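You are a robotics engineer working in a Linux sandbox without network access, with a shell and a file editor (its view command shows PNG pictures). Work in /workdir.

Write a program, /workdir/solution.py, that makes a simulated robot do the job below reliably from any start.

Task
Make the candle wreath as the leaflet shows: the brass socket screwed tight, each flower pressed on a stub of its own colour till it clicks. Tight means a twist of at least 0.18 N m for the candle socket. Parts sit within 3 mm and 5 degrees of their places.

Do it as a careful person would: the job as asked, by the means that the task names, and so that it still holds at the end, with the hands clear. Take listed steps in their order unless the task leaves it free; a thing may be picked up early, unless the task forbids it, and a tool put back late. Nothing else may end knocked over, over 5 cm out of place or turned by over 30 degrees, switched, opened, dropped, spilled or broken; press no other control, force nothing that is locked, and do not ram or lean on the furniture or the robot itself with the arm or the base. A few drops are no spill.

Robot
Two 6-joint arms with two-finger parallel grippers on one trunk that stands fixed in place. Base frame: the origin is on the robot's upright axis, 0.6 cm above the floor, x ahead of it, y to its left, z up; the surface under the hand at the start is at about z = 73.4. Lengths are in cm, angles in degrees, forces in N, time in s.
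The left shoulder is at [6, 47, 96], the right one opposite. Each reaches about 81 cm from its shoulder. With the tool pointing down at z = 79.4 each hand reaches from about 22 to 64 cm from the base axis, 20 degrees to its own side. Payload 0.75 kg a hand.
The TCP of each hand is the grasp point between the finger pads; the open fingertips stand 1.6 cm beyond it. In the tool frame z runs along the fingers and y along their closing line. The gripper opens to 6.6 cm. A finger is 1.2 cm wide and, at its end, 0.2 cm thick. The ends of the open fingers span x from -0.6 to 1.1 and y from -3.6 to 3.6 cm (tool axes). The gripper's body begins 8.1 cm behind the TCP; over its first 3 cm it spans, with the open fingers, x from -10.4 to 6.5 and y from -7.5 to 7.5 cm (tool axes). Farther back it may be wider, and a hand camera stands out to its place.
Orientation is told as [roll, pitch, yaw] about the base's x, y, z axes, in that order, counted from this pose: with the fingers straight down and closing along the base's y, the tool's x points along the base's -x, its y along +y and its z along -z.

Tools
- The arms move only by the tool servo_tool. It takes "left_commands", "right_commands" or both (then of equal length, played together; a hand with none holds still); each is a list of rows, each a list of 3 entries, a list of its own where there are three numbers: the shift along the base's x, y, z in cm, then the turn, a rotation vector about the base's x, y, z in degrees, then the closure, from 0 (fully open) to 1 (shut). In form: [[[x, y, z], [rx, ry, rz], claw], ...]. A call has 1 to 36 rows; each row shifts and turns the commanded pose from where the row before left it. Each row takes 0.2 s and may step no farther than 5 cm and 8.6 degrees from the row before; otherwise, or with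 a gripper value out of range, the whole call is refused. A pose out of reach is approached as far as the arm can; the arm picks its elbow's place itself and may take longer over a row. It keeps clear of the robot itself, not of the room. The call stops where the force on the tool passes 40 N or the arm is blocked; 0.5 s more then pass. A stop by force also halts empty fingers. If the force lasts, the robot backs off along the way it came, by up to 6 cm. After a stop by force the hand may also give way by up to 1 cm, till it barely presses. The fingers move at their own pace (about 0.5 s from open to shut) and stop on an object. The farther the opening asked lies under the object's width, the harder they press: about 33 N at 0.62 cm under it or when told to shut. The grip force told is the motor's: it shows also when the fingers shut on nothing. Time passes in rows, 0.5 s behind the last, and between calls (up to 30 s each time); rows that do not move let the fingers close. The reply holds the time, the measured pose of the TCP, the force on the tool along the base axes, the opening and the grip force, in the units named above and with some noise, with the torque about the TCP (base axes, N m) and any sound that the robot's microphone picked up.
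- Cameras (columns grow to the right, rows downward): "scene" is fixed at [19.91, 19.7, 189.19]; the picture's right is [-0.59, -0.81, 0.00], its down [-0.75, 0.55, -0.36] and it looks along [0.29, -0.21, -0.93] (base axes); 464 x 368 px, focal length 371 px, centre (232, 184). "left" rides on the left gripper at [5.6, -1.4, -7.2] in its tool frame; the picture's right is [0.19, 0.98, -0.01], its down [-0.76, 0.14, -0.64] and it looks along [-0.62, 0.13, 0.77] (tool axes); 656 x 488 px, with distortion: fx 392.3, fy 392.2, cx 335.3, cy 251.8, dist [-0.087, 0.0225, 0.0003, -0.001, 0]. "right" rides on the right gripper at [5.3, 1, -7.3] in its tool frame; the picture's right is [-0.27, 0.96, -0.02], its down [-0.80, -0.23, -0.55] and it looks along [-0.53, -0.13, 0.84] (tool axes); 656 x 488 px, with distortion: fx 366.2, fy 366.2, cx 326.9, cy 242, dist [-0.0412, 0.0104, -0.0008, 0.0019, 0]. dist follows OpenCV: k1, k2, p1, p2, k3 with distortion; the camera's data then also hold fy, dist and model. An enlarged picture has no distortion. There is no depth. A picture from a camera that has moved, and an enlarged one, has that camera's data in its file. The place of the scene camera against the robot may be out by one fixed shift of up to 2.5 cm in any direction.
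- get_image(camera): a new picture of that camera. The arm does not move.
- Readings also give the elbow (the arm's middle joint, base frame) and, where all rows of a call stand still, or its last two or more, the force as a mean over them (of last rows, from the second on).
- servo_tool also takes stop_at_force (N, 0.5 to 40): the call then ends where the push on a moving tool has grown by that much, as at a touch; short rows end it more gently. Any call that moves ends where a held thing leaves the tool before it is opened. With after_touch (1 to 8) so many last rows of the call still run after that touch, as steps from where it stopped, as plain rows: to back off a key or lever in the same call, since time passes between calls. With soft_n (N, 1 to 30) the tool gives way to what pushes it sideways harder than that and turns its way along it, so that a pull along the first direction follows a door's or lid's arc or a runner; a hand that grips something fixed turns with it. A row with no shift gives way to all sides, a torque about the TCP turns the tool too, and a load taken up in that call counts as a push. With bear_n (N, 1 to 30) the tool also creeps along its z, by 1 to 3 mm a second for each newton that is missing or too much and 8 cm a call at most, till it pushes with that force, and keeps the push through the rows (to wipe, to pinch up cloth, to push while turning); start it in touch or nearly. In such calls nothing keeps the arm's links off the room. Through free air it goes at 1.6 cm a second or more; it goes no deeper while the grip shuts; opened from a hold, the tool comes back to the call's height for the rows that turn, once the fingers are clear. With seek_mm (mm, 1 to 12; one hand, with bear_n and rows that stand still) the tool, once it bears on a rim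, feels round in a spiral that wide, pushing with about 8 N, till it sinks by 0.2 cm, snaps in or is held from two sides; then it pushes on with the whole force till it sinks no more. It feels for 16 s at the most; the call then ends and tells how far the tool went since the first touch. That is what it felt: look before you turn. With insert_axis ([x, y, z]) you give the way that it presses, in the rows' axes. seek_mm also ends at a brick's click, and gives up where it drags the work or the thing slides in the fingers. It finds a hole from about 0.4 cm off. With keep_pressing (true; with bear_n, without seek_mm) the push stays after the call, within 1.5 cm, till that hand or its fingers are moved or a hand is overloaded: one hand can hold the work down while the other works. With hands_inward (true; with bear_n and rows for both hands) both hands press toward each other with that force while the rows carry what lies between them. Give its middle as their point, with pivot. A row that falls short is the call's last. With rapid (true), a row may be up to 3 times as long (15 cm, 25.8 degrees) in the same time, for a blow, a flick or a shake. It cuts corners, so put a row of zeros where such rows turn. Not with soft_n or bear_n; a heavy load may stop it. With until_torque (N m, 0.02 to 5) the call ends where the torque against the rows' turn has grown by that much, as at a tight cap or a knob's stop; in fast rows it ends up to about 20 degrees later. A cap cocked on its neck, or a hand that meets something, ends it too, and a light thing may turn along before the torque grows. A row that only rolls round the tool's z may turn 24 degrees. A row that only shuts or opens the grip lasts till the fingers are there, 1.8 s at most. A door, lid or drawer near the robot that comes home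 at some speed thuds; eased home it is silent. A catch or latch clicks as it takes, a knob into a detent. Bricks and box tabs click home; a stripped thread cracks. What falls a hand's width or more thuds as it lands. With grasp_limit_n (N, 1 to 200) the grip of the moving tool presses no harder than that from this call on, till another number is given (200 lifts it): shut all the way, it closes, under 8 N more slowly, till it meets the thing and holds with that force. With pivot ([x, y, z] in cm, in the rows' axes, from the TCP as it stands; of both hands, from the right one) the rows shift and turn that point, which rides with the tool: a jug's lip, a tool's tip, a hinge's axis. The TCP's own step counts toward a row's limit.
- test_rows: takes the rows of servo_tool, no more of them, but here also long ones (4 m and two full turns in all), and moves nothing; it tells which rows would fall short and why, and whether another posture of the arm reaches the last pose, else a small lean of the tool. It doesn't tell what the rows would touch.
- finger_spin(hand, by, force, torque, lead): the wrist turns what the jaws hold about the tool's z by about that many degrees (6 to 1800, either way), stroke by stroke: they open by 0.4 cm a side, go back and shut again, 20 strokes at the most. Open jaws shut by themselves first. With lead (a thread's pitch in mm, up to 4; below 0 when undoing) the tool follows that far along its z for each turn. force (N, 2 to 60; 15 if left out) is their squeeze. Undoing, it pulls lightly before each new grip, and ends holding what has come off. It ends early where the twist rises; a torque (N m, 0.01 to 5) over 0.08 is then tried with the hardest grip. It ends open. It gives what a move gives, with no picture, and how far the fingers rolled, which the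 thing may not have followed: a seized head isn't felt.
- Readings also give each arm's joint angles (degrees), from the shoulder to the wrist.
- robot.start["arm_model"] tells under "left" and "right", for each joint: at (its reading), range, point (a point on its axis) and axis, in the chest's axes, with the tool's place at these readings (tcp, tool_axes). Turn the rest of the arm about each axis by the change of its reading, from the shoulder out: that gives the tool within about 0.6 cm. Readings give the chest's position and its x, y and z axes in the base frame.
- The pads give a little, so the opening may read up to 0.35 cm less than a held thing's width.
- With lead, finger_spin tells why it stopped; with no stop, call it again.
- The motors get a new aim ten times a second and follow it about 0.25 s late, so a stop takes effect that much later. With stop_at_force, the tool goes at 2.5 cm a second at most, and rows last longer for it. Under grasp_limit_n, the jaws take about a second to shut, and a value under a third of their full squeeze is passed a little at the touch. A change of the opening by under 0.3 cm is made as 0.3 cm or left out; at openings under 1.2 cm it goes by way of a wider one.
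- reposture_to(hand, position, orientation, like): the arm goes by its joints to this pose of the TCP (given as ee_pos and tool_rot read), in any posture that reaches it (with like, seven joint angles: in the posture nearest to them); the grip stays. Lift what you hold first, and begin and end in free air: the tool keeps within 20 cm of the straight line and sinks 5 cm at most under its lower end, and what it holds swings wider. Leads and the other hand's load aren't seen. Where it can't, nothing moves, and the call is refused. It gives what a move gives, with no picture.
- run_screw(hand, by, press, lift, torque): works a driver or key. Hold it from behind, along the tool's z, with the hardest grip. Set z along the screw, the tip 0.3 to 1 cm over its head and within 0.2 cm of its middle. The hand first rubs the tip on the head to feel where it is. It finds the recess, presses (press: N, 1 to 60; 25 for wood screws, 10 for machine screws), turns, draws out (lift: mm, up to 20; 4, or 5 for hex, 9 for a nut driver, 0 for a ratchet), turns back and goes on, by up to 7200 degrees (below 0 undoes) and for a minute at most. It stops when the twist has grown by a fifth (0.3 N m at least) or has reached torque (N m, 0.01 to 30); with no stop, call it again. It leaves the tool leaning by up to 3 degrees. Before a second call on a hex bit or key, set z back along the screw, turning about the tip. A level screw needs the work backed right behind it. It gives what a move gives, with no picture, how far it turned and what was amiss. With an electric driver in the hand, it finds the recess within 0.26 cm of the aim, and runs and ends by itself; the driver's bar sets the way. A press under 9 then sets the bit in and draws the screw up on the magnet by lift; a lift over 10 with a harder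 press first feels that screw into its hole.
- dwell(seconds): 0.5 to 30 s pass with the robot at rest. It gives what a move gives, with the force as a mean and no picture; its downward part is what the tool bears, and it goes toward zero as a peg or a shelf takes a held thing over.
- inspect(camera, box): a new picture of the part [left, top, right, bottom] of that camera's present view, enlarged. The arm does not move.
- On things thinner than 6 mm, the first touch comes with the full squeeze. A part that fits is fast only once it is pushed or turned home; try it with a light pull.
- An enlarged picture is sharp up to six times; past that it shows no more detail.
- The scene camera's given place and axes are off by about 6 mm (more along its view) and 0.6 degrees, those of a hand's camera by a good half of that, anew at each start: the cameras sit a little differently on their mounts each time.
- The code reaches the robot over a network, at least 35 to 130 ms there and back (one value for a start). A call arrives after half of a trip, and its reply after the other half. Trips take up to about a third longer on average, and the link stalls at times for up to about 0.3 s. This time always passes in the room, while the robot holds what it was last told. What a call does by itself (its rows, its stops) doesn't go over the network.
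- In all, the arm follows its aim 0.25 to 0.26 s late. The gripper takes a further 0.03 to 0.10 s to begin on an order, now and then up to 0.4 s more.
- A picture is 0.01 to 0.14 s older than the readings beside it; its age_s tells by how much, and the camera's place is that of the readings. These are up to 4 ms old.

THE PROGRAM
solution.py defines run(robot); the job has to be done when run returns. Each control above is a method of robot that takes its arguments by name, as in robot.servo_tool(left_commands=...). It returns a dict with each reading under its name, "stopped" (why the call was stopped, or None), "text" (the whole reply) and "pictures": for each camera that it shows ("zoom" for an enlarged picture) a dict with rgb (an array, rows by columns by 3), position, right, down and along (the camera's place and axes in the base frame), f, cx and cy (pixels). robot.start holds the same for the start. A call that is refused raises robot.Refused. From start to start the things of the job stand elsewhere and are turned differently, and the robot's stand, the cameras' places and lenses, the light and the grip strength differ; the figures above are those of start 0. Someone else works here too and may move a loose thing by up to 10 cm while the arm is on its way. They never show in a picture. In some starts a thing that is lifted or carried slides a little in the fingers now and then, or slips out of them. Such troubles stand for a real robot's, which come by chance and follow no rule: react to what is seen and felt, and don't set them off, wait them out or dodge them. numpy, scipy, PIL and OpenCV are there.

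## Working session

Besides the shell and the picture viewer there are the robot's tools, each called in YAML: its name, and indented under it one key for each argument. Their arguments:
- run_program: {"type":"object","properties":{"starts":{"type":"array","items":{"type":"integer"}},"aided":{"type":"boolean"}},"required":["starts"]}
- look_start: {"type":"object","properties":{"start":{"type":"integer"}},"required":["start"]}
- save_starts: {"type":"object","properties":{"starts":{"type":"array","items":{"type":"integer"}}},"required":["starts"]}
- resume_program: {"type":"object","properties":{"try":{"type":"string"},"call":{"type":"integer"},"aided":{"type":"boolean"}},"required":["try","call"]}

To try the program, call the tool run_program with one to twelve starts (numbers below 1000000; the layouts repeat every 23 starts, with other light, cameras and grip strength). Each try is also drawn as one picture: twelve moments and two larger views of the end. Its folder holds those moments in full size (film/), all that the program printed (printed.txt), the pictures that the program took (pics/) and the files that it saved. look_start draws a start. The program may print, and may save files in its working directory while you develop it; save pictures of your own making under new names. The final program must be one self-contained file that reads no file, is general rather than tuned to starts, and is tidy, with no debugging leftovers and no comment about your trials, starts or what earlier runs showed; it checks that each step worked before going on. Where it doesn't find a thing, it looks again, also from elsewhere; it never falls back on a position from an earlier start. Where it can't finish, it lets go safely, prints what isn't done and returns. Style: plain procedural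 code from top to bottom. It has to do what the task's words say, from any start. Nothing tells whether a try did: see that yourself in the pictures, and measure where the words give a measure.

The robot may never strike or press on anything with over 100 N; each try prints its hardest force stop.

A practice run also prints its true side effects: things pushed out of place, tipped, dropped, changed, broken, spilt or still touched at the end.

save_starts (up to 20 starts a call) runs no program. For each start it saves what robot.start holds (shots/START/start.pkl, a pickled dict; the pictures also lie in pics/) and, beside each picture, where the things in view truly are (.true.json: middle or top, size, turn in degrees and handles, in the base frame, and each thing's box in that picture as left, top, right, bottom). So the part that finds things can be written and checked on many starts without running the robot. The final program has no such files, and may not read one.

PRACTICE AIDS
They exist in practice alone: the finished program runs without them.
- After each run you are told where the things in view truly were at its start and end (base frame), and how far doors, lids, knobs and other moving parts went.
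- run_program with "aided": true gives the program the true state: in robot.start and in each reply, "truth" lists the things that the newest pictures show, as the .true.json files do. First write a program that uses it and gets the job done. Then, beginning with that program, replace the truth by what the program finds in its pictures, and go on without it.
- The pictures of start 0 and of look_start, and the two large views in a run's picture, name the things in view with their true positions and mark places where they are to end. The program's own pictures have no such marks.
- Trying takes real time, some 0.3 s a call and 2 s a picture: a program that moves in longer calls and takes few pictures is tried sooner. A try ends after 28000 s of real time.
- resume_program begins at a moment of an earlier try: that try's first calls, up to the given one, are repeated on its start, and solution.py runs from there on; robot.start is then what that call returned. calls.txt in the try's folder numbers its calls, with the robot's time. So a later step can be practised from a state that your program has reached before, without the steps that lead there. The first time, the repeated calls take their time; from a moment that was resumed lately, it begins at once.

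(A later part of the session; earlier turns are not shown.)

```bash
cd /workdir && cat src/45_room.py src/50_calibration.py
```

```text
# ---------------------------------------------------------------- keeping clear and looking

STAND = grid(np.arange(10, 20), np.arange(-68, 69)) + Z * 83.5


def ground(job, points, inset=0.0):
    """The height of the table, the board or the base under each point."""
    size = job["size"]
    on_board = np.all(np.abs(moved(inverse(job["board"]["pose"]), points)[..., :2]) < BOARD_HALF * size - inset, axis=-1)
    on_base = length((points - place(job["base"]["pose"]))[..., :2]) < BASE_RADIUS * size - inset
    return job["board"]["pose"][2, 3] + size * np.where(on_base, BASE_THICKNESS, (on_board - 1.0) * BOARD_THICKNESS)


def obstacles(job, arm, spare=()):
    """Points on the things in the room but the spared ones; for a given arm, on the other arm as well."""
    things = [thing for thing in job["things"] if not any(thing is each for each in (*spare, arm and arm["load"]))]
    clouds = [moved(thing["pose"], thing["solid"]["skin"]) for thing in things] + [job["clutter"], STAND]
    if arm:
        mate = other(job, arm)
        for piece, pose in (each for q in (mate["q"], *mate["booked"]) for each in arm_hulls(mate, q, mate["width"])):
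            a, b = piece["faces"].reshape(-1, 3), np.roll(piece["faces"], 1, axis=1).reshape(-1, 3)
            clouds.append(moved(pose, np.linspace(a, b, 6).reshape(-1, 3)))
    return cKDTree(np.concatenate(clouds))


def gap(job, hulls, tree, with_ground=True):
    """The least distance of convex pieces from the obstacles and the ground, up to 3 cm."""
    least = 3.0
    for piece, pose in hulls:
        corners = moved(pose, piece["corners"])
        middle = corners.mean(0)
        near = tree.data[tree.query_ball_point(middle, length(corners - middle).max() + least)]
        if len(near):
            planes = piece["planes"] @ inverse(pose)
            least = min(least, (near @ planes[:, :3].T + planes[:, 3]).max(1).min())
        if with_ground and corners[:, 2].min() < job["base"]["pose"][2, 3] + least:
            least = min(least, (corners[:, 2] - ground(job, corners)).min())
    return least


def clearance(job, arm, q, tree):
    hulls = arm_hulls(arm, q, max(arm["width"], OPENING * (1 - arm["claw"])))
    if arm["load"]:
        hulls.append((arm["load"]["hull"], tool_at(arm, q) @ arm["grip"]))
    return gap(job, hulls, tree)


def detours(start, goal):
    """Ways through joint space: straight, with the arm raised ever more, and then by way of other postures."""
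    yield [start, goal]
    lifts = [np.array([0, -rise, fold * rise, 0, 0, 0]) for rise in (3, 6, 10, 15, 22, 34, 50) for fold in (0, 0.6)]
    for lift in lifts:
        yield [start, start + lift, goal + lift, goal]
    chance = np.random.default_rng(0)
    for _ in range(60):
        one, two = chance.choice(lifts[:10], 2)
        between = (start + goal) / 2 + chance.uniform([-20, -50, -20, -40, -40, -60], [20, -10, 30, 40, 20, 60])
        yield [start, start + one, between, goal + two, goal]


def route(job, arm, goal):
    """A way to the goal that keeps well clear of everything, except where it begins and ends."""
    tree = obstacles(job, arm)
    first, last = clearance(job, arm, arm["q"], tree), clearance(job, arm, goal, tree)
    for margin, growth in ((2.0, 0.2), (1.0, 0.05), (0.2, 0.0)):
        for path in detours(arm["q"], goal):
            path[1:-1] = [np.clip(q, JOINTS_LOW, JOINTS_HIGH) for q in path[1:-1]]
            steps = np.concatenate([np.linspace(a, b, int(np.abs((b - a) * [1, 1, 0.8, 0.4, 0.4, 0.2]).max() / 1.5) + 2)[1:]
                                    for a, b in zip(path, path[1:])])
            if all(clearance(job, arm, q, tree) >= min(margin, first - 0.2 + growth * k, last - 0.4 + growth * (len(steps) - k))
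                   for k, q in enumerate(steps)):
                return path[1:]
    raise Trouble("no free way for the %s arm" % arm["hand"])


def travel(job, arm, goal):
    for _ in range(3):
        if glide(job, arm, route(job, arm, goal), 5.0 if arm["load"] else 7.0, rest=2):
            return
    raise Trouble("the %s arm is held up" % arm["hand"])


def at_work(arm):
    return np.abs(arm["q"] - parked(arm)).max() > 8


def park(job, arm):
    if at_work(arm):
        travel(job, arm, parked(arm))


def camera_view(job, arm):
    """What a hand's camera (or, with no arm, the scene camera) would see, without a new picture."""
    return dict(arm["lens"], pose=arm["tool"] @ arm["eye"]) if arm else job["scene"]


def picture(job, arm, box):
    taken = job["robot"].inspect(camera=arm["hand"] if arm else "scene", box=[int(edge) for edge in box])
    listen(job, taken)
    hulls = [each for limb in job["arms"] for each in arm_hulls(limb, limb["q"], limb["width"])[:4 if limb is arm else None]]
    screens = np.concatenate([moved(pose, piece["faces"]) for piece, pose in hulls])
    return dict(as_view(taken["pictures"]["zoom"]), pose=camera_view(job, arm)["pose"], screens=screens)


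def look(job, arm, middle=None, radius=0.0):
    """An undistorted picture, enlarged to a ball if one is given."""
    lens = camera_view(job, arm)
    size = np.array(lens["rgb"].shape[1::-1])
    if middle is None:
        return picture(job, arm, [0, 0, *size])
    half = size / 2 * np.clip(2.2 * lens["f"] * radius / length(middle - place(lens["pose"])) / size[1], 1 / 6, 1)
    centre = np.clip(project(lens, middle), half, size - half)
    return picture(job, arm, [*(centre - half), *(centre + half)])


def viewpoints(arm, target, distances):
    """Postures in which the hand's camera sees the target past the fingertips, and the ways it then looks."""
    ray = unit(FINGERTIP + X * 1.6 - place(arm["eye"]))
    level = turn_onto(ray, -Z)
    turns = np.array([turn(Z * bearing) @ turn(-Y * slant) @ turn(Z * roll) @ level for slant in range(10, 80, 10)
                      for bearing in range(0, 360, 15) for roll in range(0, 360, 30)])
    tools = np.concatenate([shift(target) @ turns @ shift(-place(arm["eye"]) - ray * far) for far in distances])
    q = reach(arm, tools)
    good = in_range(q) & (q[:, 2] > 32) & (q[:, 4] > 22) & (np.abs(q[:, 3]) < 100) & (np.abs(q[:, 5]) < 140)
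    return q[good], tools[good, :3, :3] @ ray


def scene_mosaic(job, zoom=4):
    """One enlarged picture of the whole work area."""
    lens = job["scene"]
    size = np.array(lens["rgb"].shape[1::-1])
    pixels = project(lens, grid(np.arange(*AREA_X), np.arange(*AREA_Y)) + Z * job["base"]["pose"][2, 3])
    rgb = np.zeros((size[1] * zoom, size[0] * zoom, 3), np.uint8)
    whole = dict(lens, rgb=rgb, f=lens["f"] * zoom, c=(lens["c"] + 0.5) * zoom - 0.5)
    for tile in np.unique(pixels[in_picture(lens, pixels)] * zoom // size, axis=0):
        part = picture(job, None, [*(tile * size / zoom), *((tile + 1) * size / zoom)])
        factor = whole["f"] / part["f"]
        onto = np.c_[np.eye(2) * factor, whole["c"] - factor * part["c"]]
        (left, top), (right, bottom) = (tile * size).astype(int), ((tile + 1) * size).astype(int)
        spread = cv2.warpAffine(part["rgb"], onto, rgb.shape[1::-1], borderMode=cv2.BORDER_REPLICATE)
        rgb[top:bottom, left:right] = spread[top:bottom, left:right]
        whole["screens"] = part["screens"]
    return whole


# ---------------------------------------------------------------- finding the base and calibrating on it

AREA_X, AREA_Y, ROUGH_HEIGHT = (20, 90), (-68, 68), 76.3
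ROUGH_MIDDLE = np.array([np.mean(AREA_X), np.mean(AREA_Y), ROUGH_HEIGHT])
ZERO_SPREAD, EYE_SPREAD, MOUNT_SPREAD = [1, 0.5, 0.5, 3, 1.5, 2], [0.3, 0.3] + [0.6] * 4, [0.3] * 6


def find_base(view, sizes, middle):
    """The base's pose and size in a scene picture, sought around a point at its height."""
    shifts = grid(np.arange(-22, 22, 0.4), np.arange(-32, 32, 0.4))
    coarse = close_up(view, middle + shifts, BASE_RADIUS, 2.5)
    scores = np.array([sweep(coarse, scaled(base_disc(), size), shift(middle), shifts) for size in sizes])
    i, j = np.unravel_index(scores.argmax(), scores.shape)
    pose = fit(scaled(base_disc(), sizes[i]), shift(middle + shifts[j]), [view], [1, 1, 0, 0, 0, 0, 0.03], reach=0.8)[0]
    size = sizes[i] * length(pose[:3, 0])
    solid = scaled(base_solid(), size)
    near = close_up(view, moved(pose, solid["skin"]), 1, 5)
    yaw = max(range(0, 45, 2), key=lambda yaw: sweep(near, solid, standing(place(pose), yaw), patch(0.2, 0.2)).max())
    fits = [fit(solid, standing(place(pose), yaw + step), [view], [1, 1, 0, 0, 0, 3]) for step in range(0, 360, 45)]
    pose, shares, _ = max(fits, key=lambda found: found[1][0])
    if shares[0] < 0.5:
        raise Trouble("the base is not in sight")
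    return pose, size


def sighting(arm, view, solid, pose, spread, reach):
    """A solid's pose against a hand's camera, with the weights of its six figures."""
    frame = shift(place(pose) - place(view["pose"])) @ view["pose"]
    for each in (reach, reach / 2):
        pose, shares, doubt = fit(solid, pose, [view], spread, frame, each)
    weights = np.linalg.cholesky(np.linalg.inv(doubt + np.diag([0.015] * 3 + [0.04] * 3) ** 2)).T
    return {"arm": arm, "read": arm["read"], "seen": inverse(view["pose"]) @ pose, "weights": weights, "share": shares[0]}


def sight_base(job, arm, view):
    base, eye = job["base"], place(view["pose"])
    coarse = close_up(view, moved(base["pose"], base["solid"]["skin"]), 7, 4)
    shifts = patch(6, 0.25) @ view["pose"][:3, :3].T
    way = place(base["pose"]) - eye
    rolled = [turn(unit(way) * roll, eye) @ base["pose"] for roll in (-5, -2.5, 0, 2.5, 5)]
    scores = np.array([sweep(coarse, base["solid"], pose, shifts) for pose in rolled])
    i, j = np.unravel_index(scores.argmax(), scores.shape)
    pose = turn_onto(way, way + shifts[j], eye) @ rolled[i]
    return dict(sighting(arm, view, base["solid"], pose, [2, 2, 2, 4, 4, 4], 1.2), size=job["size"])


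def adjust(job, sightings):
    """Find the joints' zeros, the seats of arms and cameras and the base's pose and size from sightings."""
    spread = np.r_[3, 3, 3, 5, 0.05, (ZERO_SPREAD + EYE_SPREAD + MOUNT_SPREAD) * 2]
    first_pose, first_size = job["base"]["pose"], job["size"]

    def misses(state):
        values = state * spread
        job["base"]["pose"], job["size"] = first_pose @ standing(values[:3], values[3]), first_size + values[4]
        for arm, (zero, eye, mount) in zip(job["arms"], values[5:].reshape(2, 3, 6)):
            arm.update(zero=zero, eye=arm["told_eye"] @ twist(eye), mount=SHOULDERS[arm["hand"]] @ twist(mount))
        rows = [state]
        for each in sightings:
            arm, target = each["arm"], np.eye(4)
            if "size" in each:
                target = inverse(tool_at(arm, each["read"] + arm["zero"])) @ job["base"]["pose"]
            due = inverse(arm["eye"]) @ target
            off = place(due) - place(each["seen"]) * job["size"] / each.get("size", job["size"])
            rows.append(each["weights"] @ np.r_[off, turn_vector(due @ inverse(each["seen"]))])
        return np.concatenate(rows)

    left = misses(least_squares(misses, np.zeros(len(spread)), loss="soft_l1", f_scale=3, x_scale="jac").x)
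    job["base"]["solid"] = scaled(base_solid(), job["size"])
    return np.median(np.abs(left[len(spread):]))


def calibrate(job):
    """Each hand looks at its own fingers and, from widely differing postures, at the base."""
    sightings = []
    for arm in job["arms"]:
        postures = viewpoints(arm, place(job["base"]["pose"]), (24, 33, 42))[0]
        tree = obstacles(job, arm)
        chosen = []
        apart = length(postures - np.median(postures, axis=0))
        while len(chosen) < 9 and apart.max() > 0:
            q = postures[apart.argmax()]
            free = clearance(job, arm, q, tree) >= 3 and tool_at(arm, q)[2, 3] > ROUGH_HEIGHT + 14
            chosen += [q] * int(free)
            apart = np.minimum(apart, length((postures - q) * [3, 2, 2, 1, 1, 0.7]) * (1 if free else 1e6))
        while chosen:
            q = chosen.pop(np.argmin([np.abs(q - arm["q"]).max() for q in chosen]))
            set_jaws(arm, OPENING - 2.4 * (len(chosen) % 3 == 1))
            try:
                travel(job, arm, q)
            except Trouble:
                continue
            view = look(job, arm)
            sightings.append(sight_base(job, arm, view))
            bare = dict(view, screens=view["screens"][:0])
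            sightings.append(sighting(arm, bare, fingertips(arm["width"]), arm["tool"], [0.5] * 3 + [1] * 3, 1.0))
        park(job, arm)
    sightings = [each for each in sightings if each["share"] > 0.55]
    if sum("size" in each for each in sightings) < 12 or adjust(job, sightings) > 2:
        raise Trouble("the cameras could not be calibrated on the base")
    take_readings(job, job["reply"])


def new_thing(kind, solid, pose):
    return {"kind": kind, "solid": solid, "pose": pose, "hull": hull(outermost(solid["faces"].reshape(-1, 3)))}


def lay_out_board(job, pose):
    job["board"].update(new_thing("board", scaled(board_fittings(), job["size"]), pose))
    job["leaflet"].update(new_thing("leaflet", leaflet_solid(), pose))


def new_job(robot):
    job = {"robot": robot, "arms": [new_arm(robot, hand) for hand in SIDES], "board": {}, "leaflet": {},
           "scene": as_view(robot.start["pictures"]["scene"]), "base": {"pose": shift(Z * ROUGH_HEIGHT)}, "heard": "",
           "clutter": grid(np.arange(*AREA_X), np.arange(*AREA_Y)) + Z * (ROUGH_HEIGHT + 11)}
    job["things"] = [job["base"], job["board"], job["leaflet"]]
    take_readings(job, robot.start)
    return job


def begin(job):
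    """Fold the arms away, find the base and bring both arms and all cameras into one frame."""
    for arm in job["arms"]:
        glide(job, arm, [raised(arm, arm["q"], 9), parked(arm)], rest=2)
    pose, job["size"] = find_base(scene_mosaic(job, 3), np.arange(0.84, 1.12, 0.02), ROUGH_MIDDLE)
    job["base"].update(new_thing("base", scaled(base_solid(), job["size"]), pose))
    lay_out_board(job, pose @ shift(-Z * BASE_THICKNESS * job["size"]))
    calibrate(job)
    job["kit"] = kit(job["size"])
    job["base"].update(job["kit"]["base"], pose=job["base"]["pose"], lift=0)
    down = shift(-Z * BASE_THICKNESS * job["size"])
    lay_out_board(job, job["base"]["pose"] @ down)
    mosaic = scene_mosaic(job)
    whole = joined([job["base"]["solid"], posed(scaled(board_solid(), job["size"]), down)])
    seen = standing(on_level(mosaic, project(mosaic, place(pose)), job["base"]["pose"][2, 3]), heading(pose[:3, 0]))
    for reach in (1.0, 0.4):
        seen = fit(whole, seen, [mosaic], [2, 2, 2, 0.5, 0.5, 0.5], reach=reach, expected=job["base"]["pose"])[0]
    mosaic["pose"] = job["scene"]["pose"] = job["base"]["pose"] @ inverse(seen) @ mosaic["pose"]
    return mosaic
```

```bash
cd /workdir && cat src/60_grips.py src/62_finding.py
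```

```text
# ---------------------------------------------------------------- planning grips
# A hold is where the fingers may close on a part: middle, closing line, width and how poor a hold it is.
# A grip is a tool pose in the part's frame. A part's "likes" are the turns that leave it looking the same.

PAD = np.array([0.33, 0.0, 1.1])
HOVER, LIFT, REGRIP_COST = 4.0, 3.0, 7.0
BETWEEN_HANDS, ASIDE = [[31, 0], [31, 0], [31, 0], [33, 18], [33, -18]], [[33, 28], [33, -28]]


def grips_on(solid, holds, size):
    grips = []
    for middle, across, width, poor in holds:
        upright = shift(np.multiply(middle, size))
        upright[:3, :3] = np.transpose([np.cross(across, -Z), across, -Z])
        for lean in np.arange(0, 360, 7.5):
            tool = upright @ turn(Y * lean) @ shift(-PAD)
            skin = moved(inverse(tool), solid["skin"])
            skin[:, 1] = np.abs(skin[:, 1]) - width * size / 2
            if min((skin @ piece["planes"][:, :3].T + piece["planes"][:, 3]).max(1).min() for piece in FINGERS[1]) > -0.1:
                grips += [(upright @ turn(Y * lean) @ turn(Z * roll) @ shift(-PAD), width * size, poor) for roll in (0, 180)]
    return dict(zip(("grips", "widths", "poor"), map(np.array, zip(*grips))))


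def kit(size):
    """For each kind of part: its solid, its grips, its likes and the ways it can rest on a table."""
    spins = [turn(Z * angle) for angle in range(0, 360, 15)]
    over = turn(X * 180, Z * CHIMNEY_HEIGHT * size / 2)
    flower = [(Z * 2.3, Y, 3.85, 0), (Z * 0.7, Y, 1.8, 3)], spins, [-Z, X * 1.8 - Z, X, Z]
    kinds = {
        "ring": (ring_solid(), [(Z * 0.7, Y, 5.81, 0), (Z * 0.95, Y, 5.81, 0.5)], spins, [-Z, Z, X]),
        "socket": (socket_solid(), [(X * PAD[0] / size + Z * 2.3, Y, 3.09, 0.5), (Z * 2.5, Y, 3.09, 0), (Z * 1.7, Y, 3.09, 0.5)],
                   spins[::2], [-Z, X, Z]),
        "base": (base_solid(), [(Z * 0.9 - X * SLOT_OUT, Y, 3.17, 0)], spins[:1], [-Z]),
        "arc": (arc_solid(), [((toward(angle) - X) * STUB_CIRCLE + Z * 1.1, toward(angle), 3.62, (angle / 20) ** 2)
                              for angle in range(-32, 33, 8)], spins[:1], [-Z]),
        "pink flower": (flower_solid("pink"), *flower),
        "yellow flower": (flower_solid("yellow"), *flower),
        "bow": (bow_solid(), [(Z * 3.0, Y, 1.2, 0)] + [([0, y, 3.38], X, 6.0, 2) for y in (-0.25, 0.25)],
                spins[::12], [-Z, Y]),
        "candle": (candle_solid(), [(Z * z, Y, 2.21, abs(z - 4.2) / 3) for z in (3.2, 4.2, 5.2)], spins, [-Z, X]),
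        "chimney": (chimney_solid(), [(Z * z, Y, 5.0, abs(z - 6.5) / 3) for z in (5.2, 6.5, 8, 9.3)],
                    spins + [over @ spin for spin in spins], [-Z, X])}
    made = {}
    for kind, (solid, holds, likes, downs) in kinds.items():
        solid = scaled(solid, size)
        middle = solid["skin"].mean(0)
        rests = [turn_onto(down + 1e-9 * X, -Z) @ shift(-middle) for down in downs]
        rests = [shift(-Z * moved(rest, solid["faces"])[..., 2].min()) @ rest for rest in rests]
        made[kind] = dict(new_thing(kind, solid, None), likes=np.array(likes), rests=rests, middle=middle,
                          radius=length(solid["skin"] - middle).max(), **grips_on(solid, holds, size))
    return made


def middle_of(part, pose=None):
    return moved(part["pose"] if pose is None else pose, part["middle"])


def strain(q, tools):
    """How awkward these postures are: a straight elbow or wrist, a rolled forearm or a leaning hand."""
    lean = np.degrees(np.arccos(np.clip(-tools[..., 2, 2], -1, 1)))
    cost = ((np.maximum(50 - q[..., 2], 0) / 14) ** 2 + (np.maximum(40 - q[..., 4], 0) / 16) ** 2 + (q[..., 3] / 70) ** 2
            + (q[..., 5] / 130) ** 2 + (lean / 35) ** 2 + (tools[..., 2, 1] / 0.3) ** 2)
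    return np.where(in_range(q), cost, np.inf)


def options(arm, part, pose, lift, extra):
    """The grips with which an arm reaches a part at this pose: their numbers, tool poses and costs."""
    tools = (pose @ part["likes"])[:, None] @ part["grips"]
    extra = np.broadcast_to(extra, len(part["grips"]))
    like, grip = np.nonzero((tools[..., 2, 2] < -0.3) & (np.abs(tools[..., 2, 1]) < 0.4) & np.isfinite(extra))
    tools = tools[like, grip]
    cost = np.max([strain(reach(arm, each), each) for each in (tools, shift(Z * lift) @ tools)], axis=0) + extra[grip]
    good = np.isfinite(cost) & in_range(reach(arm, tools @ shift(-Z * HOVER)))
    return grip[good], tools[good], cost[good]


def room_for(job, arm, tool, width, lift, around, itself):
    """The widest opening with which the hand can come to this grip, leave it and lift it, or None."""
    way_in = reach(arm, np.array([tool @ shift(-Z * back) for back in (0, HOVER / 2, HOVER)]))
    way_in = [*way_in, raised(arm, way_in[-1], 2.5), raised(arm, way_in[-1])]
    way_up = reach(arm, np.array([shift(Z * up) @ tool for up in (lift / 2, lift)]))
    checks = [(q, around) for q in (*way_in, *way_up)] + [(q, itself) for q in way_in]
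    if any(gap(job, arm_hulls(arm, q, 0)[4:], tree) < 0.9 for q, tree in checks):
        return None
    for opening in np.minimum(width + np.array([2.0, 1.3, 0.7]), OPENING):
        if all(gap(job, arm_hulls(arm, q, opening)[:4], tree) > 0.12 for q, tree in checks):
            return opening
    return None


def cheapest_chain(job, part, stops, goals, extra, spare=()):
    """The cheapest carries that take a part to one of the goals, by way of any of the stops.

    Each stop and goal is a pose with the height from which it is entered and a cost. extra is what each
    grip costs on top at a goal. The spared things do not count as obstacles.
    """
    stations, count = [(part["pose"], part.get("lift", LIFT), 0)] + stops + goals, len(part["grips"])
    found = [(k * count, s, *options(arm, part, pose, lift, extra if s > len(stops) else 0))
             for k, arm in enumerate(job["arms"]) for s, (pose, lift, _) in enumerate(stations)]
    key = np.concatenate([first + grip for first, _, grip, _, _ in found])
    at = np.concatenate([np.full(len(grip), s) for _, s, grip, _, _ in found])
    tools = np.concatenate([each[3] for each in found])
    cost = np.concatenate([each[4] + stations[each[1]][2] for each in found]) + (part["poor"][key % count] + REGRIP_COST) / 2
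    around, openings = obstacles(job, None, [part, *spare]), {}
    for _ in range(1500):
        left = np.where(np.arange(len(stations)) > len(stops), 0.0, np.inf)
        for _ in range(4):
            held = np.full(2 * count, np.inf)
            np.minimum.at(held, key, cost + left[at])
            np.minimum.at(left, at, cost + held[key])
        if not np.isfinite(left[0]):
            break
        chain = []
        while not chain or at[chain[-1]] <= len(stops):
            chain.append(np.where(at == (at[chain[-1]] if chain else 0), cost + held[key], np.inf).argmin())
            chain.append(np.where(key == key[chain[-1]], cost + left[at], np.inf).argmin())
        fresh = set(chain) - set(openings)
        for i in fresh:
            (pose, lift, _), width = stations[at[i]], part["widths"][key[i] % count]
            openings[i] = room_for(job, job["arms"][key[i] // count], tools[i], width, lift, around,
                                   cKDTree(moved(pose, part["solid"]["skin"])))
            cost[i] += np.inf if openings[i] is None else (min(width + 2, OPENING) - openings[i]) ** 2
        if not fresh:
            return left[0], [{"arm": job["arms"][key[i] // count], "width": part["widths"][key[i] % count],
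                              "grip": inverse(part["pose"]) @ tools[i], "wide": openings[i], "loose": openings[j],
                              "goal": tools[j] @ inverse(tools[i]) @ part["pose"]} for i, j in zip(chain[::2], chain[1::2])]
    return np.inf, []


def free_spots(job, part, wishes):
    """Free places on the table in front of the board, near those wished for and out of the base's way."""
    spots = grid(np.arange(26, 50), np.arange(-40, 41))
    spots[:, 2] = ground(job, spots).min()
    margin = -moved(inverse(job["board"]["pose"]), spots)[:, 0] - BOARD_HALF[0] * job["size"]
    berth = length((spots - place(job["berth"]))[:, :2]) - BASE_RADIUS * job["size"]
    room = np.min([obstacles(job, None, [part]).query(spots + Z)[0], margin + 2, berth], axis=0) - part["radius"]
    chosen = []
    for wish in wishes:
        cost = length(spots[:, :2] - wish) / 3 - np.minimum(room, 6)
        best = np.where(room > 2.5, cost, np.inf).argmin()
        chosen += [spots[best]] * int(room[best] > 2.5)
        room[length(spots - spots[best]) < 5] = 0
    return chosen


def resting_poses(model, step=15):
    """The ways a part can rest at the origin; each with whether it then lies on its usual face."""
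    return [(turn(Z * yaw) @ rest, face == 0) for face, rest in enumerate(model["rests"])
            for yaw in range(0, 360 if abs(rest[2, 2]) < 0.99 else 360 // len(model["likes"]), step)]


def table_stops(job, part, wishes):
    return [(shift(spot) @ pose, LIFT, 0 if usual else 1.5) for spot in free_spots(job, part, wishes)
            for pose, usual in resting_poses(part)]


def plan(job, part, goals, extra=0.0, spare=()):
    """The cost and the carries that bring a part to one of the goals, putting it down in between if need be."""
    cost, carries = cheapest_chain(job, part, [], goals, extra, spare)
    if cost < 2 * REGRIP_COST + 2:
        return cost, carries
    return cheapest_chain(job, part, table_stops(job, part, BETWEEN_HANDS), goals, extra, spare)


# ---------------------------------------------------------------- finding the loose parts
# A hue is red against green, green against blue and lightness, on a log scale and measured from the board's grey.

HUES = {"brass": ([0.15, 0.78, 0.1], [0.19, 0.4, 1.1]), "foot": ([0.15, 0.78, 0.1], [0.19, 0.4, 1.1]),
        "green": ([-0.42, 0.4, -0.4], [0.17, 0.3, 0.8]), "pink": ([0.36, -0.25, 0.3], [0.15, 0.15, 0.6]),
        "yellow": ([0.05, 0.8, 0.25], [0.11, 0.33, 0.55]), "purple": ([0.3, -0.7, -0.1], [0.15, 0.27, 0.7]),
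        "cream": ([0.03, 0.14, 0.4], [0.1, 0.15, 0.5]), "glass": ([-0.13, 0.04, 0.1], [0.13, 0.26, 0.6])}
CLEARLY_SEEN = 0.54


def hue_at(view, points):
    rgb = sample(view["rgb"], project(view, points))
    return np.log(rgb + np.float32(8)) @ np.float32([[1, 0, 1 / 3], [-1, 1, 1 / 3], [0, -1, 1 / 3]]) - view.get("grey", 0)


def balanced(job, view):
    """The view with the hue that the board has in it."""
    points = moved(job["board"]["pose"], grid(np.arange(-12, 13), np.arange(-38, 39)))
    points = points[in_picture(view, project(view, points)) & (ground(job, points) < points[:, 2] + 0.5)]
    points = points[~hidden(place(view["pose"]), points, view["screens"])]
    return dict(view, grey=np.median(hue_at(view, points), axis=0) if len(points) > 60 else job["mosaic"]["grey"])


def likeness(view, points, paint):
    """How much the picture looks like this paint at these points, from 0 to 1."""
    usual, spread = np.float32(HUES[paint])
    return np.exp(-0.5 * ((hue_at(view, points) - usual) ** 2 @ spread ** -2))


def match(view, solid, pose, shifts):
    """How well a solid's outline and paint agree with a picture, for each of these shifts."""
    eye = moved(inverse(pose), place(view["pose"]))
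    names = np.array(PAINTS)[solid["paint"]]
    i = np.flatnonzero(((unit(eye - solid["skin"]) * solid["normal"]).sum(1) > 0.2) & (names != "other"))
    i = i[::len(i) // 50 + 1]
    i = i[~hidden(eye, solid["skin"][i], solid["faces"])]
    points = moved(pose, solid["skin"][i])[:, None] + shifts
    colour = sum(likeness(view, points[names[i] == name], name).sum(0) for name in set(names[i])) / max(len(i), 1)
    return sweep(view, solid, pose, shifts) * np.minimum(colour / 0.6, 1)


def rub_out(view, things):
    """Take what these things cover out of a close-up."""
    covered = np.zeros(view["rgb"].shape[:2], np.uint8)
    for thing in things:
        pixels = project(view, moved(thing["pose"], thing["solid"]["faces"]))
        for corners in pixels[np.abs(pixels).max((1, 2)) < 1e4]:
            cv2.fillConvexPoly(covered, corners.round().astype(np.int32), 1)
    near = cv2.dilate(covered, np.ones((3, 3), np.uint8))
    return dict(view, rgb=view["rgb"] * (1 - covered)[..., None], ways=view["ways"] * (1 - near)[..., None])


def candidates(view, spots, model, count):
    """The likeliest resting poses for one kind of part, each with whether it lies on its usual face."""
    paint = max(HUES, key=lambda name: np.sum(model["solid"]["paint"] == PAINTS.index(name)))
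    spots = spots[likeness(view, patch(1.4, 0.7)[:, None] + spots + Z * 1.5, paint).mean(0) > 0.12]
    tiles, found = spots[:, :2] // 9, []
    for tile in np.unique(tiles, axis=0):
        here = spots[np.all(tiles == tile, axis=1)]
        for pose, usual in resting_poses(model, 10 if model["radius"] > 5 else 15):
            scores = match(view, model["solid"], shift(here.mean(0)) @ pose, here - here.mean(0))
            for _ in range(3):
                found.append((scores.max(), shift(here[scores.argmax()]) @ pose, usual))
                scores[length(here - here[scores.argmax()]) < 2.5] = 0
    chosen = []
    for score, pose, usual in sorted(found, key=lambda each: -each[0]):
        alike = [each for each, _ in chosen if length(middle_of(model, pose) - middle_of(model, each)) < 3]
        if score > 0.1 and len(chosen) < count and all(abs(each[2, 2] - pose[2, 2]) > 0.1 for each in alike):
            chosen.append((pose, usual))
    return chosen


def overlap(one, two):
    def within(a, b):
        planes = b["hull"]["planes"] @ inverse(b["pose"]) @ a["pose"]
        return np.mean((a["solid"]["skin"] @ planes[:, :3].T + planes[:, 3]).max(1) < 0)
    return within(one, two) + within(two, one) > 0.25


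def loose_parts(job):
    return [thing for thing in job["things"][3:] if "seat" not in thing]


def fitted_parts(job):
    return [thing for thing in job["things"] if "seat" in thing]


def missing(job, kind):
    return (4 if kind == "arc" or "flower" in kind else 1) - sum(thing["kind"] == kind for thing in job["things"])


def grounded(job, solid, pose, view):
    """The pose, shifted along the line of sight till the solid just touches the ground."""
    ray = moved(pose, solid["skin"]).mean(0) - place(view["pose"])
    points = moved(pose, solid["edge"])
    return shift(-ray / ray[2] * np.percentile(points[:, 2] - ground(job, points, 0.6), 2)) @ pose


def find_parts(job, view):
    """Add the missing parts that a view shows to the things in the room."""
    spots = grid(np.arange(*AREA_X, 0.35), np.arange(*AREA_Y, 0.35))
    spots[:, 2] = ground(job, spots)
    spots = spots[in_picture(view, project(view, spots))]
    coarse, fine = (rub_out(close_up(view, spots, 6, detail), job["things"][1:]) for detail in (6, 10))
    busy = sample(cv2.GaussianBlur(length(coarse["ways"]) ** 2, (0, 0), 1.5 * coarse["per_cm"]), project(coarse, spots + Z * 1.5))
    rated = []
    for model in (model for kind, model in job["kit"].items() if missing(job, kind)):
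        likely = spots[busy > (0.06 if model["kind"] == "chimney" else 0.22)]
        for pose, usual in candidates(coarse, likely, model, 3 * missing(job, model["kind"]) + 6):
            for tilt in (0, 8) if model["kind"] in ("arc", "ring", "bow") else (0,):
                found = fit(model["solid"], pose, [view], [0.5, 0.5, 0, tilt, tilt, 6], shift(middle_of(model, pose)), 0.5)[0]
                found = grounded(job, model["solid"], found, view)
                score = match(fine, model["solid"], found, np.zeros((1, 3)))[0]
                if score > (0.5 if model["kind"] in ("ring", "socket", "candle", "chimney") else 0.36):
                    rated.append(dict(model, pose=found, score=score + 0.08 * usual - 0.006 * tilt))
    for part in sorted(rated, key=lambda each: -each["score"]):
        if missing(job, part["kind"]) and not any(overlap(part, each) for each in loose_parts(job)):
            job["things"].append(part)


def find_clutter(job, view):
    """Points on a mound over whatever else covers the table."""
    spots = grid(np.arange(*AREA_X), np.arange(AREA_Y[0] - 12, AREA_Y[1] + 12)).reshape(AREA_X[1] - AREA_X[0], -1, 3)
    spots[..., 2] = ground(job, spots)
    view = rub_out(close_up(view, spots.reshape(-1, 3), 1, 2), job["things"])
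    hue = hue_at(view, spots)
    table = (spots[..., 2] == spots[..., 2].min()) & (hue[..., 2] > -2)
    strange = table & (length((hue - np.median(hue[table], axis=0)) * [1, 0.6, 0]) > 0.12)
    depth = ndimage.distance_transform_edt(ndimage.binary_fill_holes(ndimage.binary_opening(strange, iterations=2)))
    return (spots + Z * np.minimum(depth, 6)[..., None])[depth > 0]


def forget_doubtful(job):
    """Strike the loose parts that are not seen clearly from the things in the room, and tell their places."""
    places = [middle_of(part) for part in loose_parts(job) if part["score"] < CLEARLY_SEEN]
    job["things"] = [thing for thing in job["things"] if "seat" in thing or thing.get("score", 1) >= CLEARLY_SEEN]
    return places


def look_around(job, places):
    """Seek the missing parts with the hands' cameras, first at these places and then all over the table."""
    for target in [*places, *(grid([38, 62], [-48, -24, 0, 24, 48]) + Z * job["board"]["pose"][2, 3])]:
        if not any(missing(job, kind) for kind in job["kit"]):
            return
        arm = nearest_arm(job, target)
        park(job, other(job, arm))
        postures, ways = viewpoints(arm, target, (36,))
        tree = obstacles(job, arm)
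        order = np.argsort(ways[:, 2] + length(postures[:, 3::2]) / 400)
        for q in [q for q in postures[order[:30]] if clearance(job, arm, q, tree) >= 3][:1]:
            travel(job, arm, q)
            find_parts(job, balanced(job, look(job, arm)))


def survey(job, mosaic, unsettled=None):
    """Find the base, the loose parts that are no longer where they were, and what else is in the way."""
    base = job["base"]
    job["mosaic"] = mosaic = balanced(job, mosaic)
    if refit(job, base, [mosaic], [0.5, 0.5, 0, 0, 0, 3], reach=0.8)[0] < 0.65:
        base["pose"] = find_base(mosaic, [job["size"]], place(base["pose"]))[0]
    put_base(job, base["pose"])
    for part in loose_parts(job):
        near = close_up(mosaic, moved(part["pose"], part["solid"]["skin"]), 1, 10)
        part["score"] = 0 if part is unsettled else match(near, part["solid"], part["pose"], patch(0.3, 0.06)).max()
    forget_doubtful(job)
    find_parts(job, mosaic)
    look_around(job, forget_doubtful(job))
    job["clutter"] = find_clutter(job, mosaic)
```

```bash
cd /workdir && cat src/65_watching.py src/70_handling.py
```

```text
# ---------------------------------------------------------------- watching the work


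def among(job, view, *things):
    """The view, with everything else that may hide these things."""
    others = [moved(each["pose"], each["solid"]["faces"]) for each in job["things"]
              if not any(each is thing for thing in things) and each["kind"] != "chimney"]
    return dict(view, screens=np.concatenate([view["screens"]] + others))


def refit(job, part, views, spread, frame=None, reach=0.5):
    """Refine a part's pose on these views and tell how much of its outline each of them shows."""
    pose, shares, _ = fit(part["solid"], part["pose"], [among(job, view, part) for view in views], spread, frame, reach)
    if len(part.get("likes", ())) > 12:
        pose = pose @ turn(-Z * turn_vector(inverse(part["pose"]) @ pose)[2])
    part["pose"] = pose
    return shares


def guess(job, part, views, about, turns, shifts):
    """Turn and shift a part in all these ways and keep the one that the views show best; small ones are likelier."""
    skin = moved(part["pose"], part["solid"]["skin"])
    near = [close_up(among(job, view, part), skin, 3, 9) for view in views]
    poses = [turn(each, about) @ part["pose"] for each in turns]
    scores = np.array([np.mean([sweep(view, part["solid"], pose, shifts) for view in near], axis=0) for pose in poses])
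    scores -= length(np.array(turns))[:, None] / 250 + length(shifts) / 15
    i, j = np.unravel_index(scores.argmax(), scores.shape)
    if length(turns[i]) > 0 or length(shifts[j]) > 0.45:
        part["pose"] = shift(shifts[j]) @ poses[i]


def take_post(job, arm, points, spare=None):
    """Bring a hand's camera where it sees these points from the side and across the other hand's view."""
    target, mate = points.mean(0), other(job, arm)
    postures, ways = viewpoints(arm, target, (19, 24, 30, 38))
    theirs = unit((target - place(mate["tool"] @ mate["eye"])) * [1, 1, 0])
    screens = np.concatenate([moved(pose, piece["faces"]) for piece, pose in arm_hulls(mate, mate["q"], mate["width"])])
    screens = among(job, {"screens": screens}, spare)["screens"]
    cost = (3 * (unit(ways * [1, 1, 0]) @ theirs) ** 2 + 6 * (ways[:, 2] + 0.45) ** 2 + np.linspace(0, 1.2, len(ways))
            + (postures[:, 3] / 150) ** 2 + (postures[:, 5] / 150) ** 2)
    tree, found = obstacles(job, arm), []
    for i in np.argsort(cost):
        if len(found) < 60 and clearance(job, arm, postures[i], tree) >= 2.9:
            found.append((cost[i] + 5 * hidden(place(tool_at(arm, postures[i]) @ arm["eye"]), points, screens).mean(), i))
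    for _, i in sorted(found)[:3]:
        try:
            return travel(job, arm, postures[i])
        except Trouble:
            continue
    raise Trouble("the %s hand finds no place to look from" % arm["hand"])


def put_base(job, pose):
    job["base"]["pose"] = pose
    for part in fitted_parts(job):
        if not any(part is arm["load"] for arm in job["arms"]):
            part["pose"] = pose @ part["seat"]


def watch(job, middle, radius):
    """The hands nearby look at a place on the base. The base is measured anew and each camera is placed against it."""
    base = job["base"]
    brass = [part for part in fitted_parts(job) if part["kind"] in ("ring", "socket")]
    solid = joined([base["solid"]] + [posed(part["solid"], part["seat"]) for part in brass])
    views = [look(job, arm, middle, radius) for arm in job["arms"] if at_work(arm)]
    clear = [among(job, view, base, *brass) for view in views]
    pose, shares, _ = fit(solid, base["pose"], clear, [0.4, 0.4, 0, 0, 0, 1.5], shift(middle), 0.6)
    if shares.max() < 0.45:
        raise Trouble("the base is not where it was")
    put_base(job, pose)
    seen = [fit(solid, pose, [view], [0.1] * 3 + [0.3] * 3, shift(middle), 0.2)[0] for view in clear]
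    return [dict(view, pose=pose @ inverse(each) @ view["pose"]) for view, each in zip(views, seen)]


# ---------------------------------------------------------------- picking up and putting down

SQUEEZE, DRAG = {"chimney": 14}, 5.0


def measure_load(job, arm, views):
    """Measure how the load sits in the fingers. A flower is squashed along their closing line."""
    part, pad = arm["load"], arm["tool"] @ shift(PAD)
    if "flower" in part["kind"]:
        across = arm["grip"][1, :3]
        squash = np.eye(4)
        squash[:3, :3] -= np.outer(across, across) * np.clip((3.86 - arm["width"] / job["size"]) / 4.46, 0, 0.3)
        part["solid"] = posed(job["kit"][part["kind"]]["solid"], squash)
    axes = [pad[:3, 1]] + [Z] * (part["kind"] == "arc")
    guess(job, part, views, place(pad), [axis * angle for axis in axes for angle in range(-32, 33, 8)],
          patch(1.2, 0.15)[:, [0, 2, 1]] @ pad[:3, :3].T)
    for reach in (0.6, 0.2):
        shares = refit(job, part, views, [0.3, 0.1, 0.3, 3, 6, 3], pad, reach)
    if shares.max() < 0.35:
        raise Trouble("the %s is not seen in the fingers" % part["kind"])
    arm["grip"] = inverse(arm["tool"]) @ part["pose"]


def look_at_load(job, arm):
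    measure_load(job, arm, [look(job, arm, middle_of(arm["load"]), arm["load"]["radius"] + 1.2)])


def measure_resting(job, part, views, about):
    """Measure where a part lies. On the base, by a peg or across the board's edge its height and tilt are open."""
    skin = moved(part["pose"], part["solid"]["skin"])
    levels = np.array([ground(job, skin, inset) for inset in (-0.6, 0.6)])
    fittings = cKDTree(moved(job["board"]["pose"], job["board"]["solid"]["skin"]))
    uneven = np.ptp(levels) > 0 or levels.max() > job["board"]["pose"][2, 3] + 0.5 or fittings.query(skin)[0].min() < 0.6
    guess(job, part, views, about, [Z * angle for angle in (-8, 0, 8)], patch(1.5, 0.15))
    spread = [0.5, 0.5, 0.4, 4, 4, 4] if uneven and part is not job["base"] else [0.5, 0.5, 0.08, 0.3, 0.3, 4]
    if refit(job, part, views, spread, shift(about), 0.6)[-1] < 0.36:
        raise Trouble("the %s is not where it was" % part["kind"])


def grasp(job, part, carry):
    """Look at a part from above and from nearby, and shut the fingers on it unless it lies too far off the plan."""
    arm, grip, planned = carry["arm"], carry["grip"], part["pose"] @ carry["grip"]
    park(job, other(job, arm))
    set_jaws(arm, carry["wide"])
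    travel(job, arm, raised(arm, reach(arm, part["pose"] @ grip @ shift(-Z * HOVER))))
    views = []
    for back in (HOVER, 1.5):
        pad = moved(part["pose"] @ grip, PAD)
        views.append(look(job, arm, (pad + middle_of(part)) / 2, part["radius"] + 2))
        measure_resting(job, part, views, pad)
        off = untwist(inverse(planned) @ part["pose"] @ grip)
        if length(off[:3]) > 0.9 or length(off[3:]) > 7:
            return False
        move(job, arm, part["pose"] @ grip @ shift(-Z * back))
    for back in (0.6, 0):
        move(job, arm, part["pose"] @ grip @ shift(-Z * back))
    if length(moved(arm["tool"], PAD) - moved(part["pose"] @ grip, PAD)) > 0.7:
        raise Trouble("the fingers do not get round the %s" % part["kind"])
    work_jaws(job, arm, 0, SQUEEZE.get(part["kind"], 200))
    if not 0.55 * carry["width"] < arm["width"] < carry["width"] + 0.6:
        raise Trouble("the fingers have missed the %s" % part["kind"])
    arm["load"], arm["grip"] = part, inverse(arm["tool"]) @ part["pose"]
    arm["grip"][1, 3] -= moved(arm["grip"] @ grip, PAD)[1]
    return True


def pick_up(job, part, carry):
    arm = carry["arm"]
    if not grasp(job, part, carry):
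        return False
    part.pop("seat", None)
    move(job, arm, shift(Z * part.pop("lift", LIFT)) @ arm["tool"])
    look_at_load(job, arm)
    return True


def open_hand(job, arm, opening):
    """Stop pressing and open the fingers."""
    part, arm["load"] = arm["load"], None
    if part:
        part["solid"] = job["kit"][part["kind"]]["solid"]
    glide(job, arm, [arm["q"]], learn=0)
    work_jaws(job, arm, opening)


def withdraw(job, arm):
    path = [q for q in reach(arm, line(arm["tool"], arm["tool"] @ shift(-Z * HOVER), 0.7)) if in_range(q, 5)] or [arm["q"]]
    glide(job, arm, path + [raised(arm, path[-1])], 1.5, 1)


def tool_for(arm, pose, height=0.0):
    """The tool pose that holds the load at a height over this pose."""
    return shift(Z * height) @ pose @ inverse(arm["grip"])


def height_over(part, pose):
    return part["pose"][2, 3] - pose[2, 3]


def lower(job, arm, pose, top, bottom, step):
    """Lower the load over a pose from one height to another, or till it bears on something."""
    free = arm["force"][2]
    for height in np.arange(top - step, bottom - 0.9, -step):
        move(job, arm, tool_for(arm, pose, height), learn=0)
        left = height_over(arm["load"], pose)
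        if left < bottom or left - height > 0.8 or (left - height > 0.2 and arm["force"][2] - free > 3.5):
            return


def bring_over(job, arm, pose, height):
    q = reach(arm, tool_for(arm, pose, height))
    if not in_range(q, 3):
        raise Trouble("the %s sits too far askew in the fingers" % arm["load"]["kind"])
    travel(job, arm, q)


def put_down(job, arm, pose, opening):
    bring_over(job, arm, pose, LIFT)
    look_at_load(job, arm)
    for height in (1.2, 0.6, 0.25):
        move(job, arm, tool_for(arm, pose, height))
    lower(job, arm, pose, 0.25, 0.05, 0.25)
    open_hand(job, arm, opening)
    withdraw(job, arm)


def unload(job, arm):
    """Put the load down on a free spot, tilted as it is now unless a small turn stands it on a face."""
    part = arm["load"]
    down = part["pose"][:3, :3] @ -max((rest @ like for rest in part["rests"] for like in part["likes"]),
                                      key=lambda rest: rest[2, :3] @ part["pose"][2, :3])[2, :3]
    tree = obstacles(job, arm)
    for pose in (turn_onto(down, -Z) @ part["pose"], turn_onto(arm["tool"][:3, 2], -Z) @ part["pose"]):
        pose = shift(-middle_of(part, pose) * [1, 1, 0] - Z * moved(pose, part["solid"]["skin"])[:, 2].min()) @ pose
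        poses = np.array([standing(spot, yaw) @ pose for spot in free_spots(job, part, BETWEEN_HANDS) for yaw in range(0, 360, 15)])
        tools = poses @ inverse(arm["grip"])
        cost = strain(reach(arm, tools), tools)
        for i in np.argsort(cost)[:np.isfinite(cost).sum()]:
            if gap(job, arm_hulls(arm, reach(arm, tools[i]), OPENING), tree) > -0.1:
                return put_down(job, arm, poses[i], OPENING)
    raise Trouble("there is no place to put the %s down" % part["kind"])


def clear_hands(job):
    """Let go safely and fold both arms away."""
    for arm in sorted(job["arms"], key=lambda each: each["claw"]):
        part, arm["booked"] = arm["load"], []
        if part and part is not job["base"] and "seat" not in part:
            unload(job, arm)
        elif part or clearance(job, arm, arm["q"], obstacles(job, None)) < 2:
            open_hand(job, arm, min(arm["width"] + 1.5, OPENING))
            withdraw(job, arm)
        park(job, arm)
        set_jaws(arm, OPENING)


def find_again(job, part):
    """Look the table over for a part that has rolled, tipped or turned."""
    clear_hands(job)
    survey(job, scene_mosaic(job), part)
    found = [each for each in loose_parts(job) if each["kind"] == part["kind"]]
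    if not found:
        raise Trouble("the %s is not in sight" % part["kind"])
    return min(found, key=lambda each: length(middle_of(each) - middle_of(part)))


def fetch(job, parts, goals, extra=0.0, depth=0):
    """Pick up one of these parts with a grip that takes it to a goal, moving others out of the way if need be."""
    for _ in range(9):
        (_, carries), part = min(((plan(job, part, goals, extra), part) for part in parts), key=lambda each: each[0][0])
        if carries:
            if pick_up(job, part, carries[0]):
                if len(carries) == 1:
                    return carries[0]
                put_down(job, carries[0]["arm"], carries[0]["goal"], carries[0]["loose"])
                if abs(part["pose"][2, 2]) < 0.9:
                    part = find_again(job, part)
        elif not make_room(job, part, goals, extra, depth):
            draw_nearer(job, part, depth)
            part = find_again(job, part)
        parts = [part]
    raise Trouble("the %s cannot be brought into a fit grip" % part["kind"])


def set_aside(job, part, depth=0):
    if depth > 2:
        raise Trouble("the %s is hemmed in" % part["kind"])
    carry = fetch(job, [part], table_stops(job, part, ASIDE), 0.0, depth + 1)
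    put_down(job, carry["arm"], carry["goal"], carry["loose"])


def room_left(job, hulls, part):
    return gap(job, hulls, cKDTree(moved(part["pose"], part["solid"]["skin"])), False)


def make_room(job, part, goals, extra, depth):
    """Set aside the neighbour that keeps the hand from a part. Tells whether there is one."""
    others = [each for each in loose_parts(job) if each is not part]
    carries = plan(job, part, goals, extra, others)[1] if others else []
    if carries:
        arm, tool = carries[0]["arm"], part["pose"] @ carries[0]["grip"]
        hulls = [each for back in (0, HOVER) for each in arm_hulls(arm, reach(arm, tool @ shift(-Z * back)), carries[0]["wide"])]
        set_aside(job, min(others, key=lambda each: room_left(job, hulls, each)), depth)
    return bool(carries)


def draw_nearer(job, part, depth):
    """Set the shut fingertips on a part that no grip reaches, on an arc into a hole, and drag it toward the shoulder."""
    arm = nearest_arm(job, middle_of(part))
    way = unit((middle_of(part) - place(arm["mount"])) * [1, 1, 0])
    for each in loose_parts(job):
        if each is not part and room_left(job, [(part["hull"], shift(-way * far) @ part["pose"]) for far in (2, DRAG)], each) < 1:
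            set_aside(job, each, depth)
    spots = [moved(inverse(part["pose"]), [*middle_of(part)[:2], moved(part["pose"], part["solid"]["skin"])[:, 2].max()])]
    if part["kind"] == "arc":
        spots = [((toward(angle) - X) * STUB_CIRCLE + Z * 1.9) * job["size"] for angle in (-22.5, 22.5)]
    spot = min(spots, key=lambda each: moved(part["pose"], each) @ way)
    hands = [turn(Z * heading(way)) @ turn(-Y * lean) @ FINGERS_DOWN @ shift(-FINGERTIP - X * 0.4) for lean in range(20, 51, 3)]
    hand = next((each for each in hands if in_range(reach(arm, shift(moved(part["pose"], spot) + way) @ each))), hands[-1])
    park(job, other(job, arm))
    travel(job, arm, reach(arm, shift(moved(part["pose"], spot) + Z * 5 - way * 2) @ hand))
    measure_resting(job, part, [look(job, arm, middle_of(part), part["radius"] + 2)], middle_of(part))
    set_jaws(arm, 0)
    for offset in (Z * 1.2, Z * 0.5, -Z * 0.7, -Z * 0.7 - way * DRAG, Z * 5 - way * DRAG):
        move(job, arm, shift(moved(part["pose"], spot) + offset) @ hand, 0.4, 0.7 * (offset[2] > 0))
```

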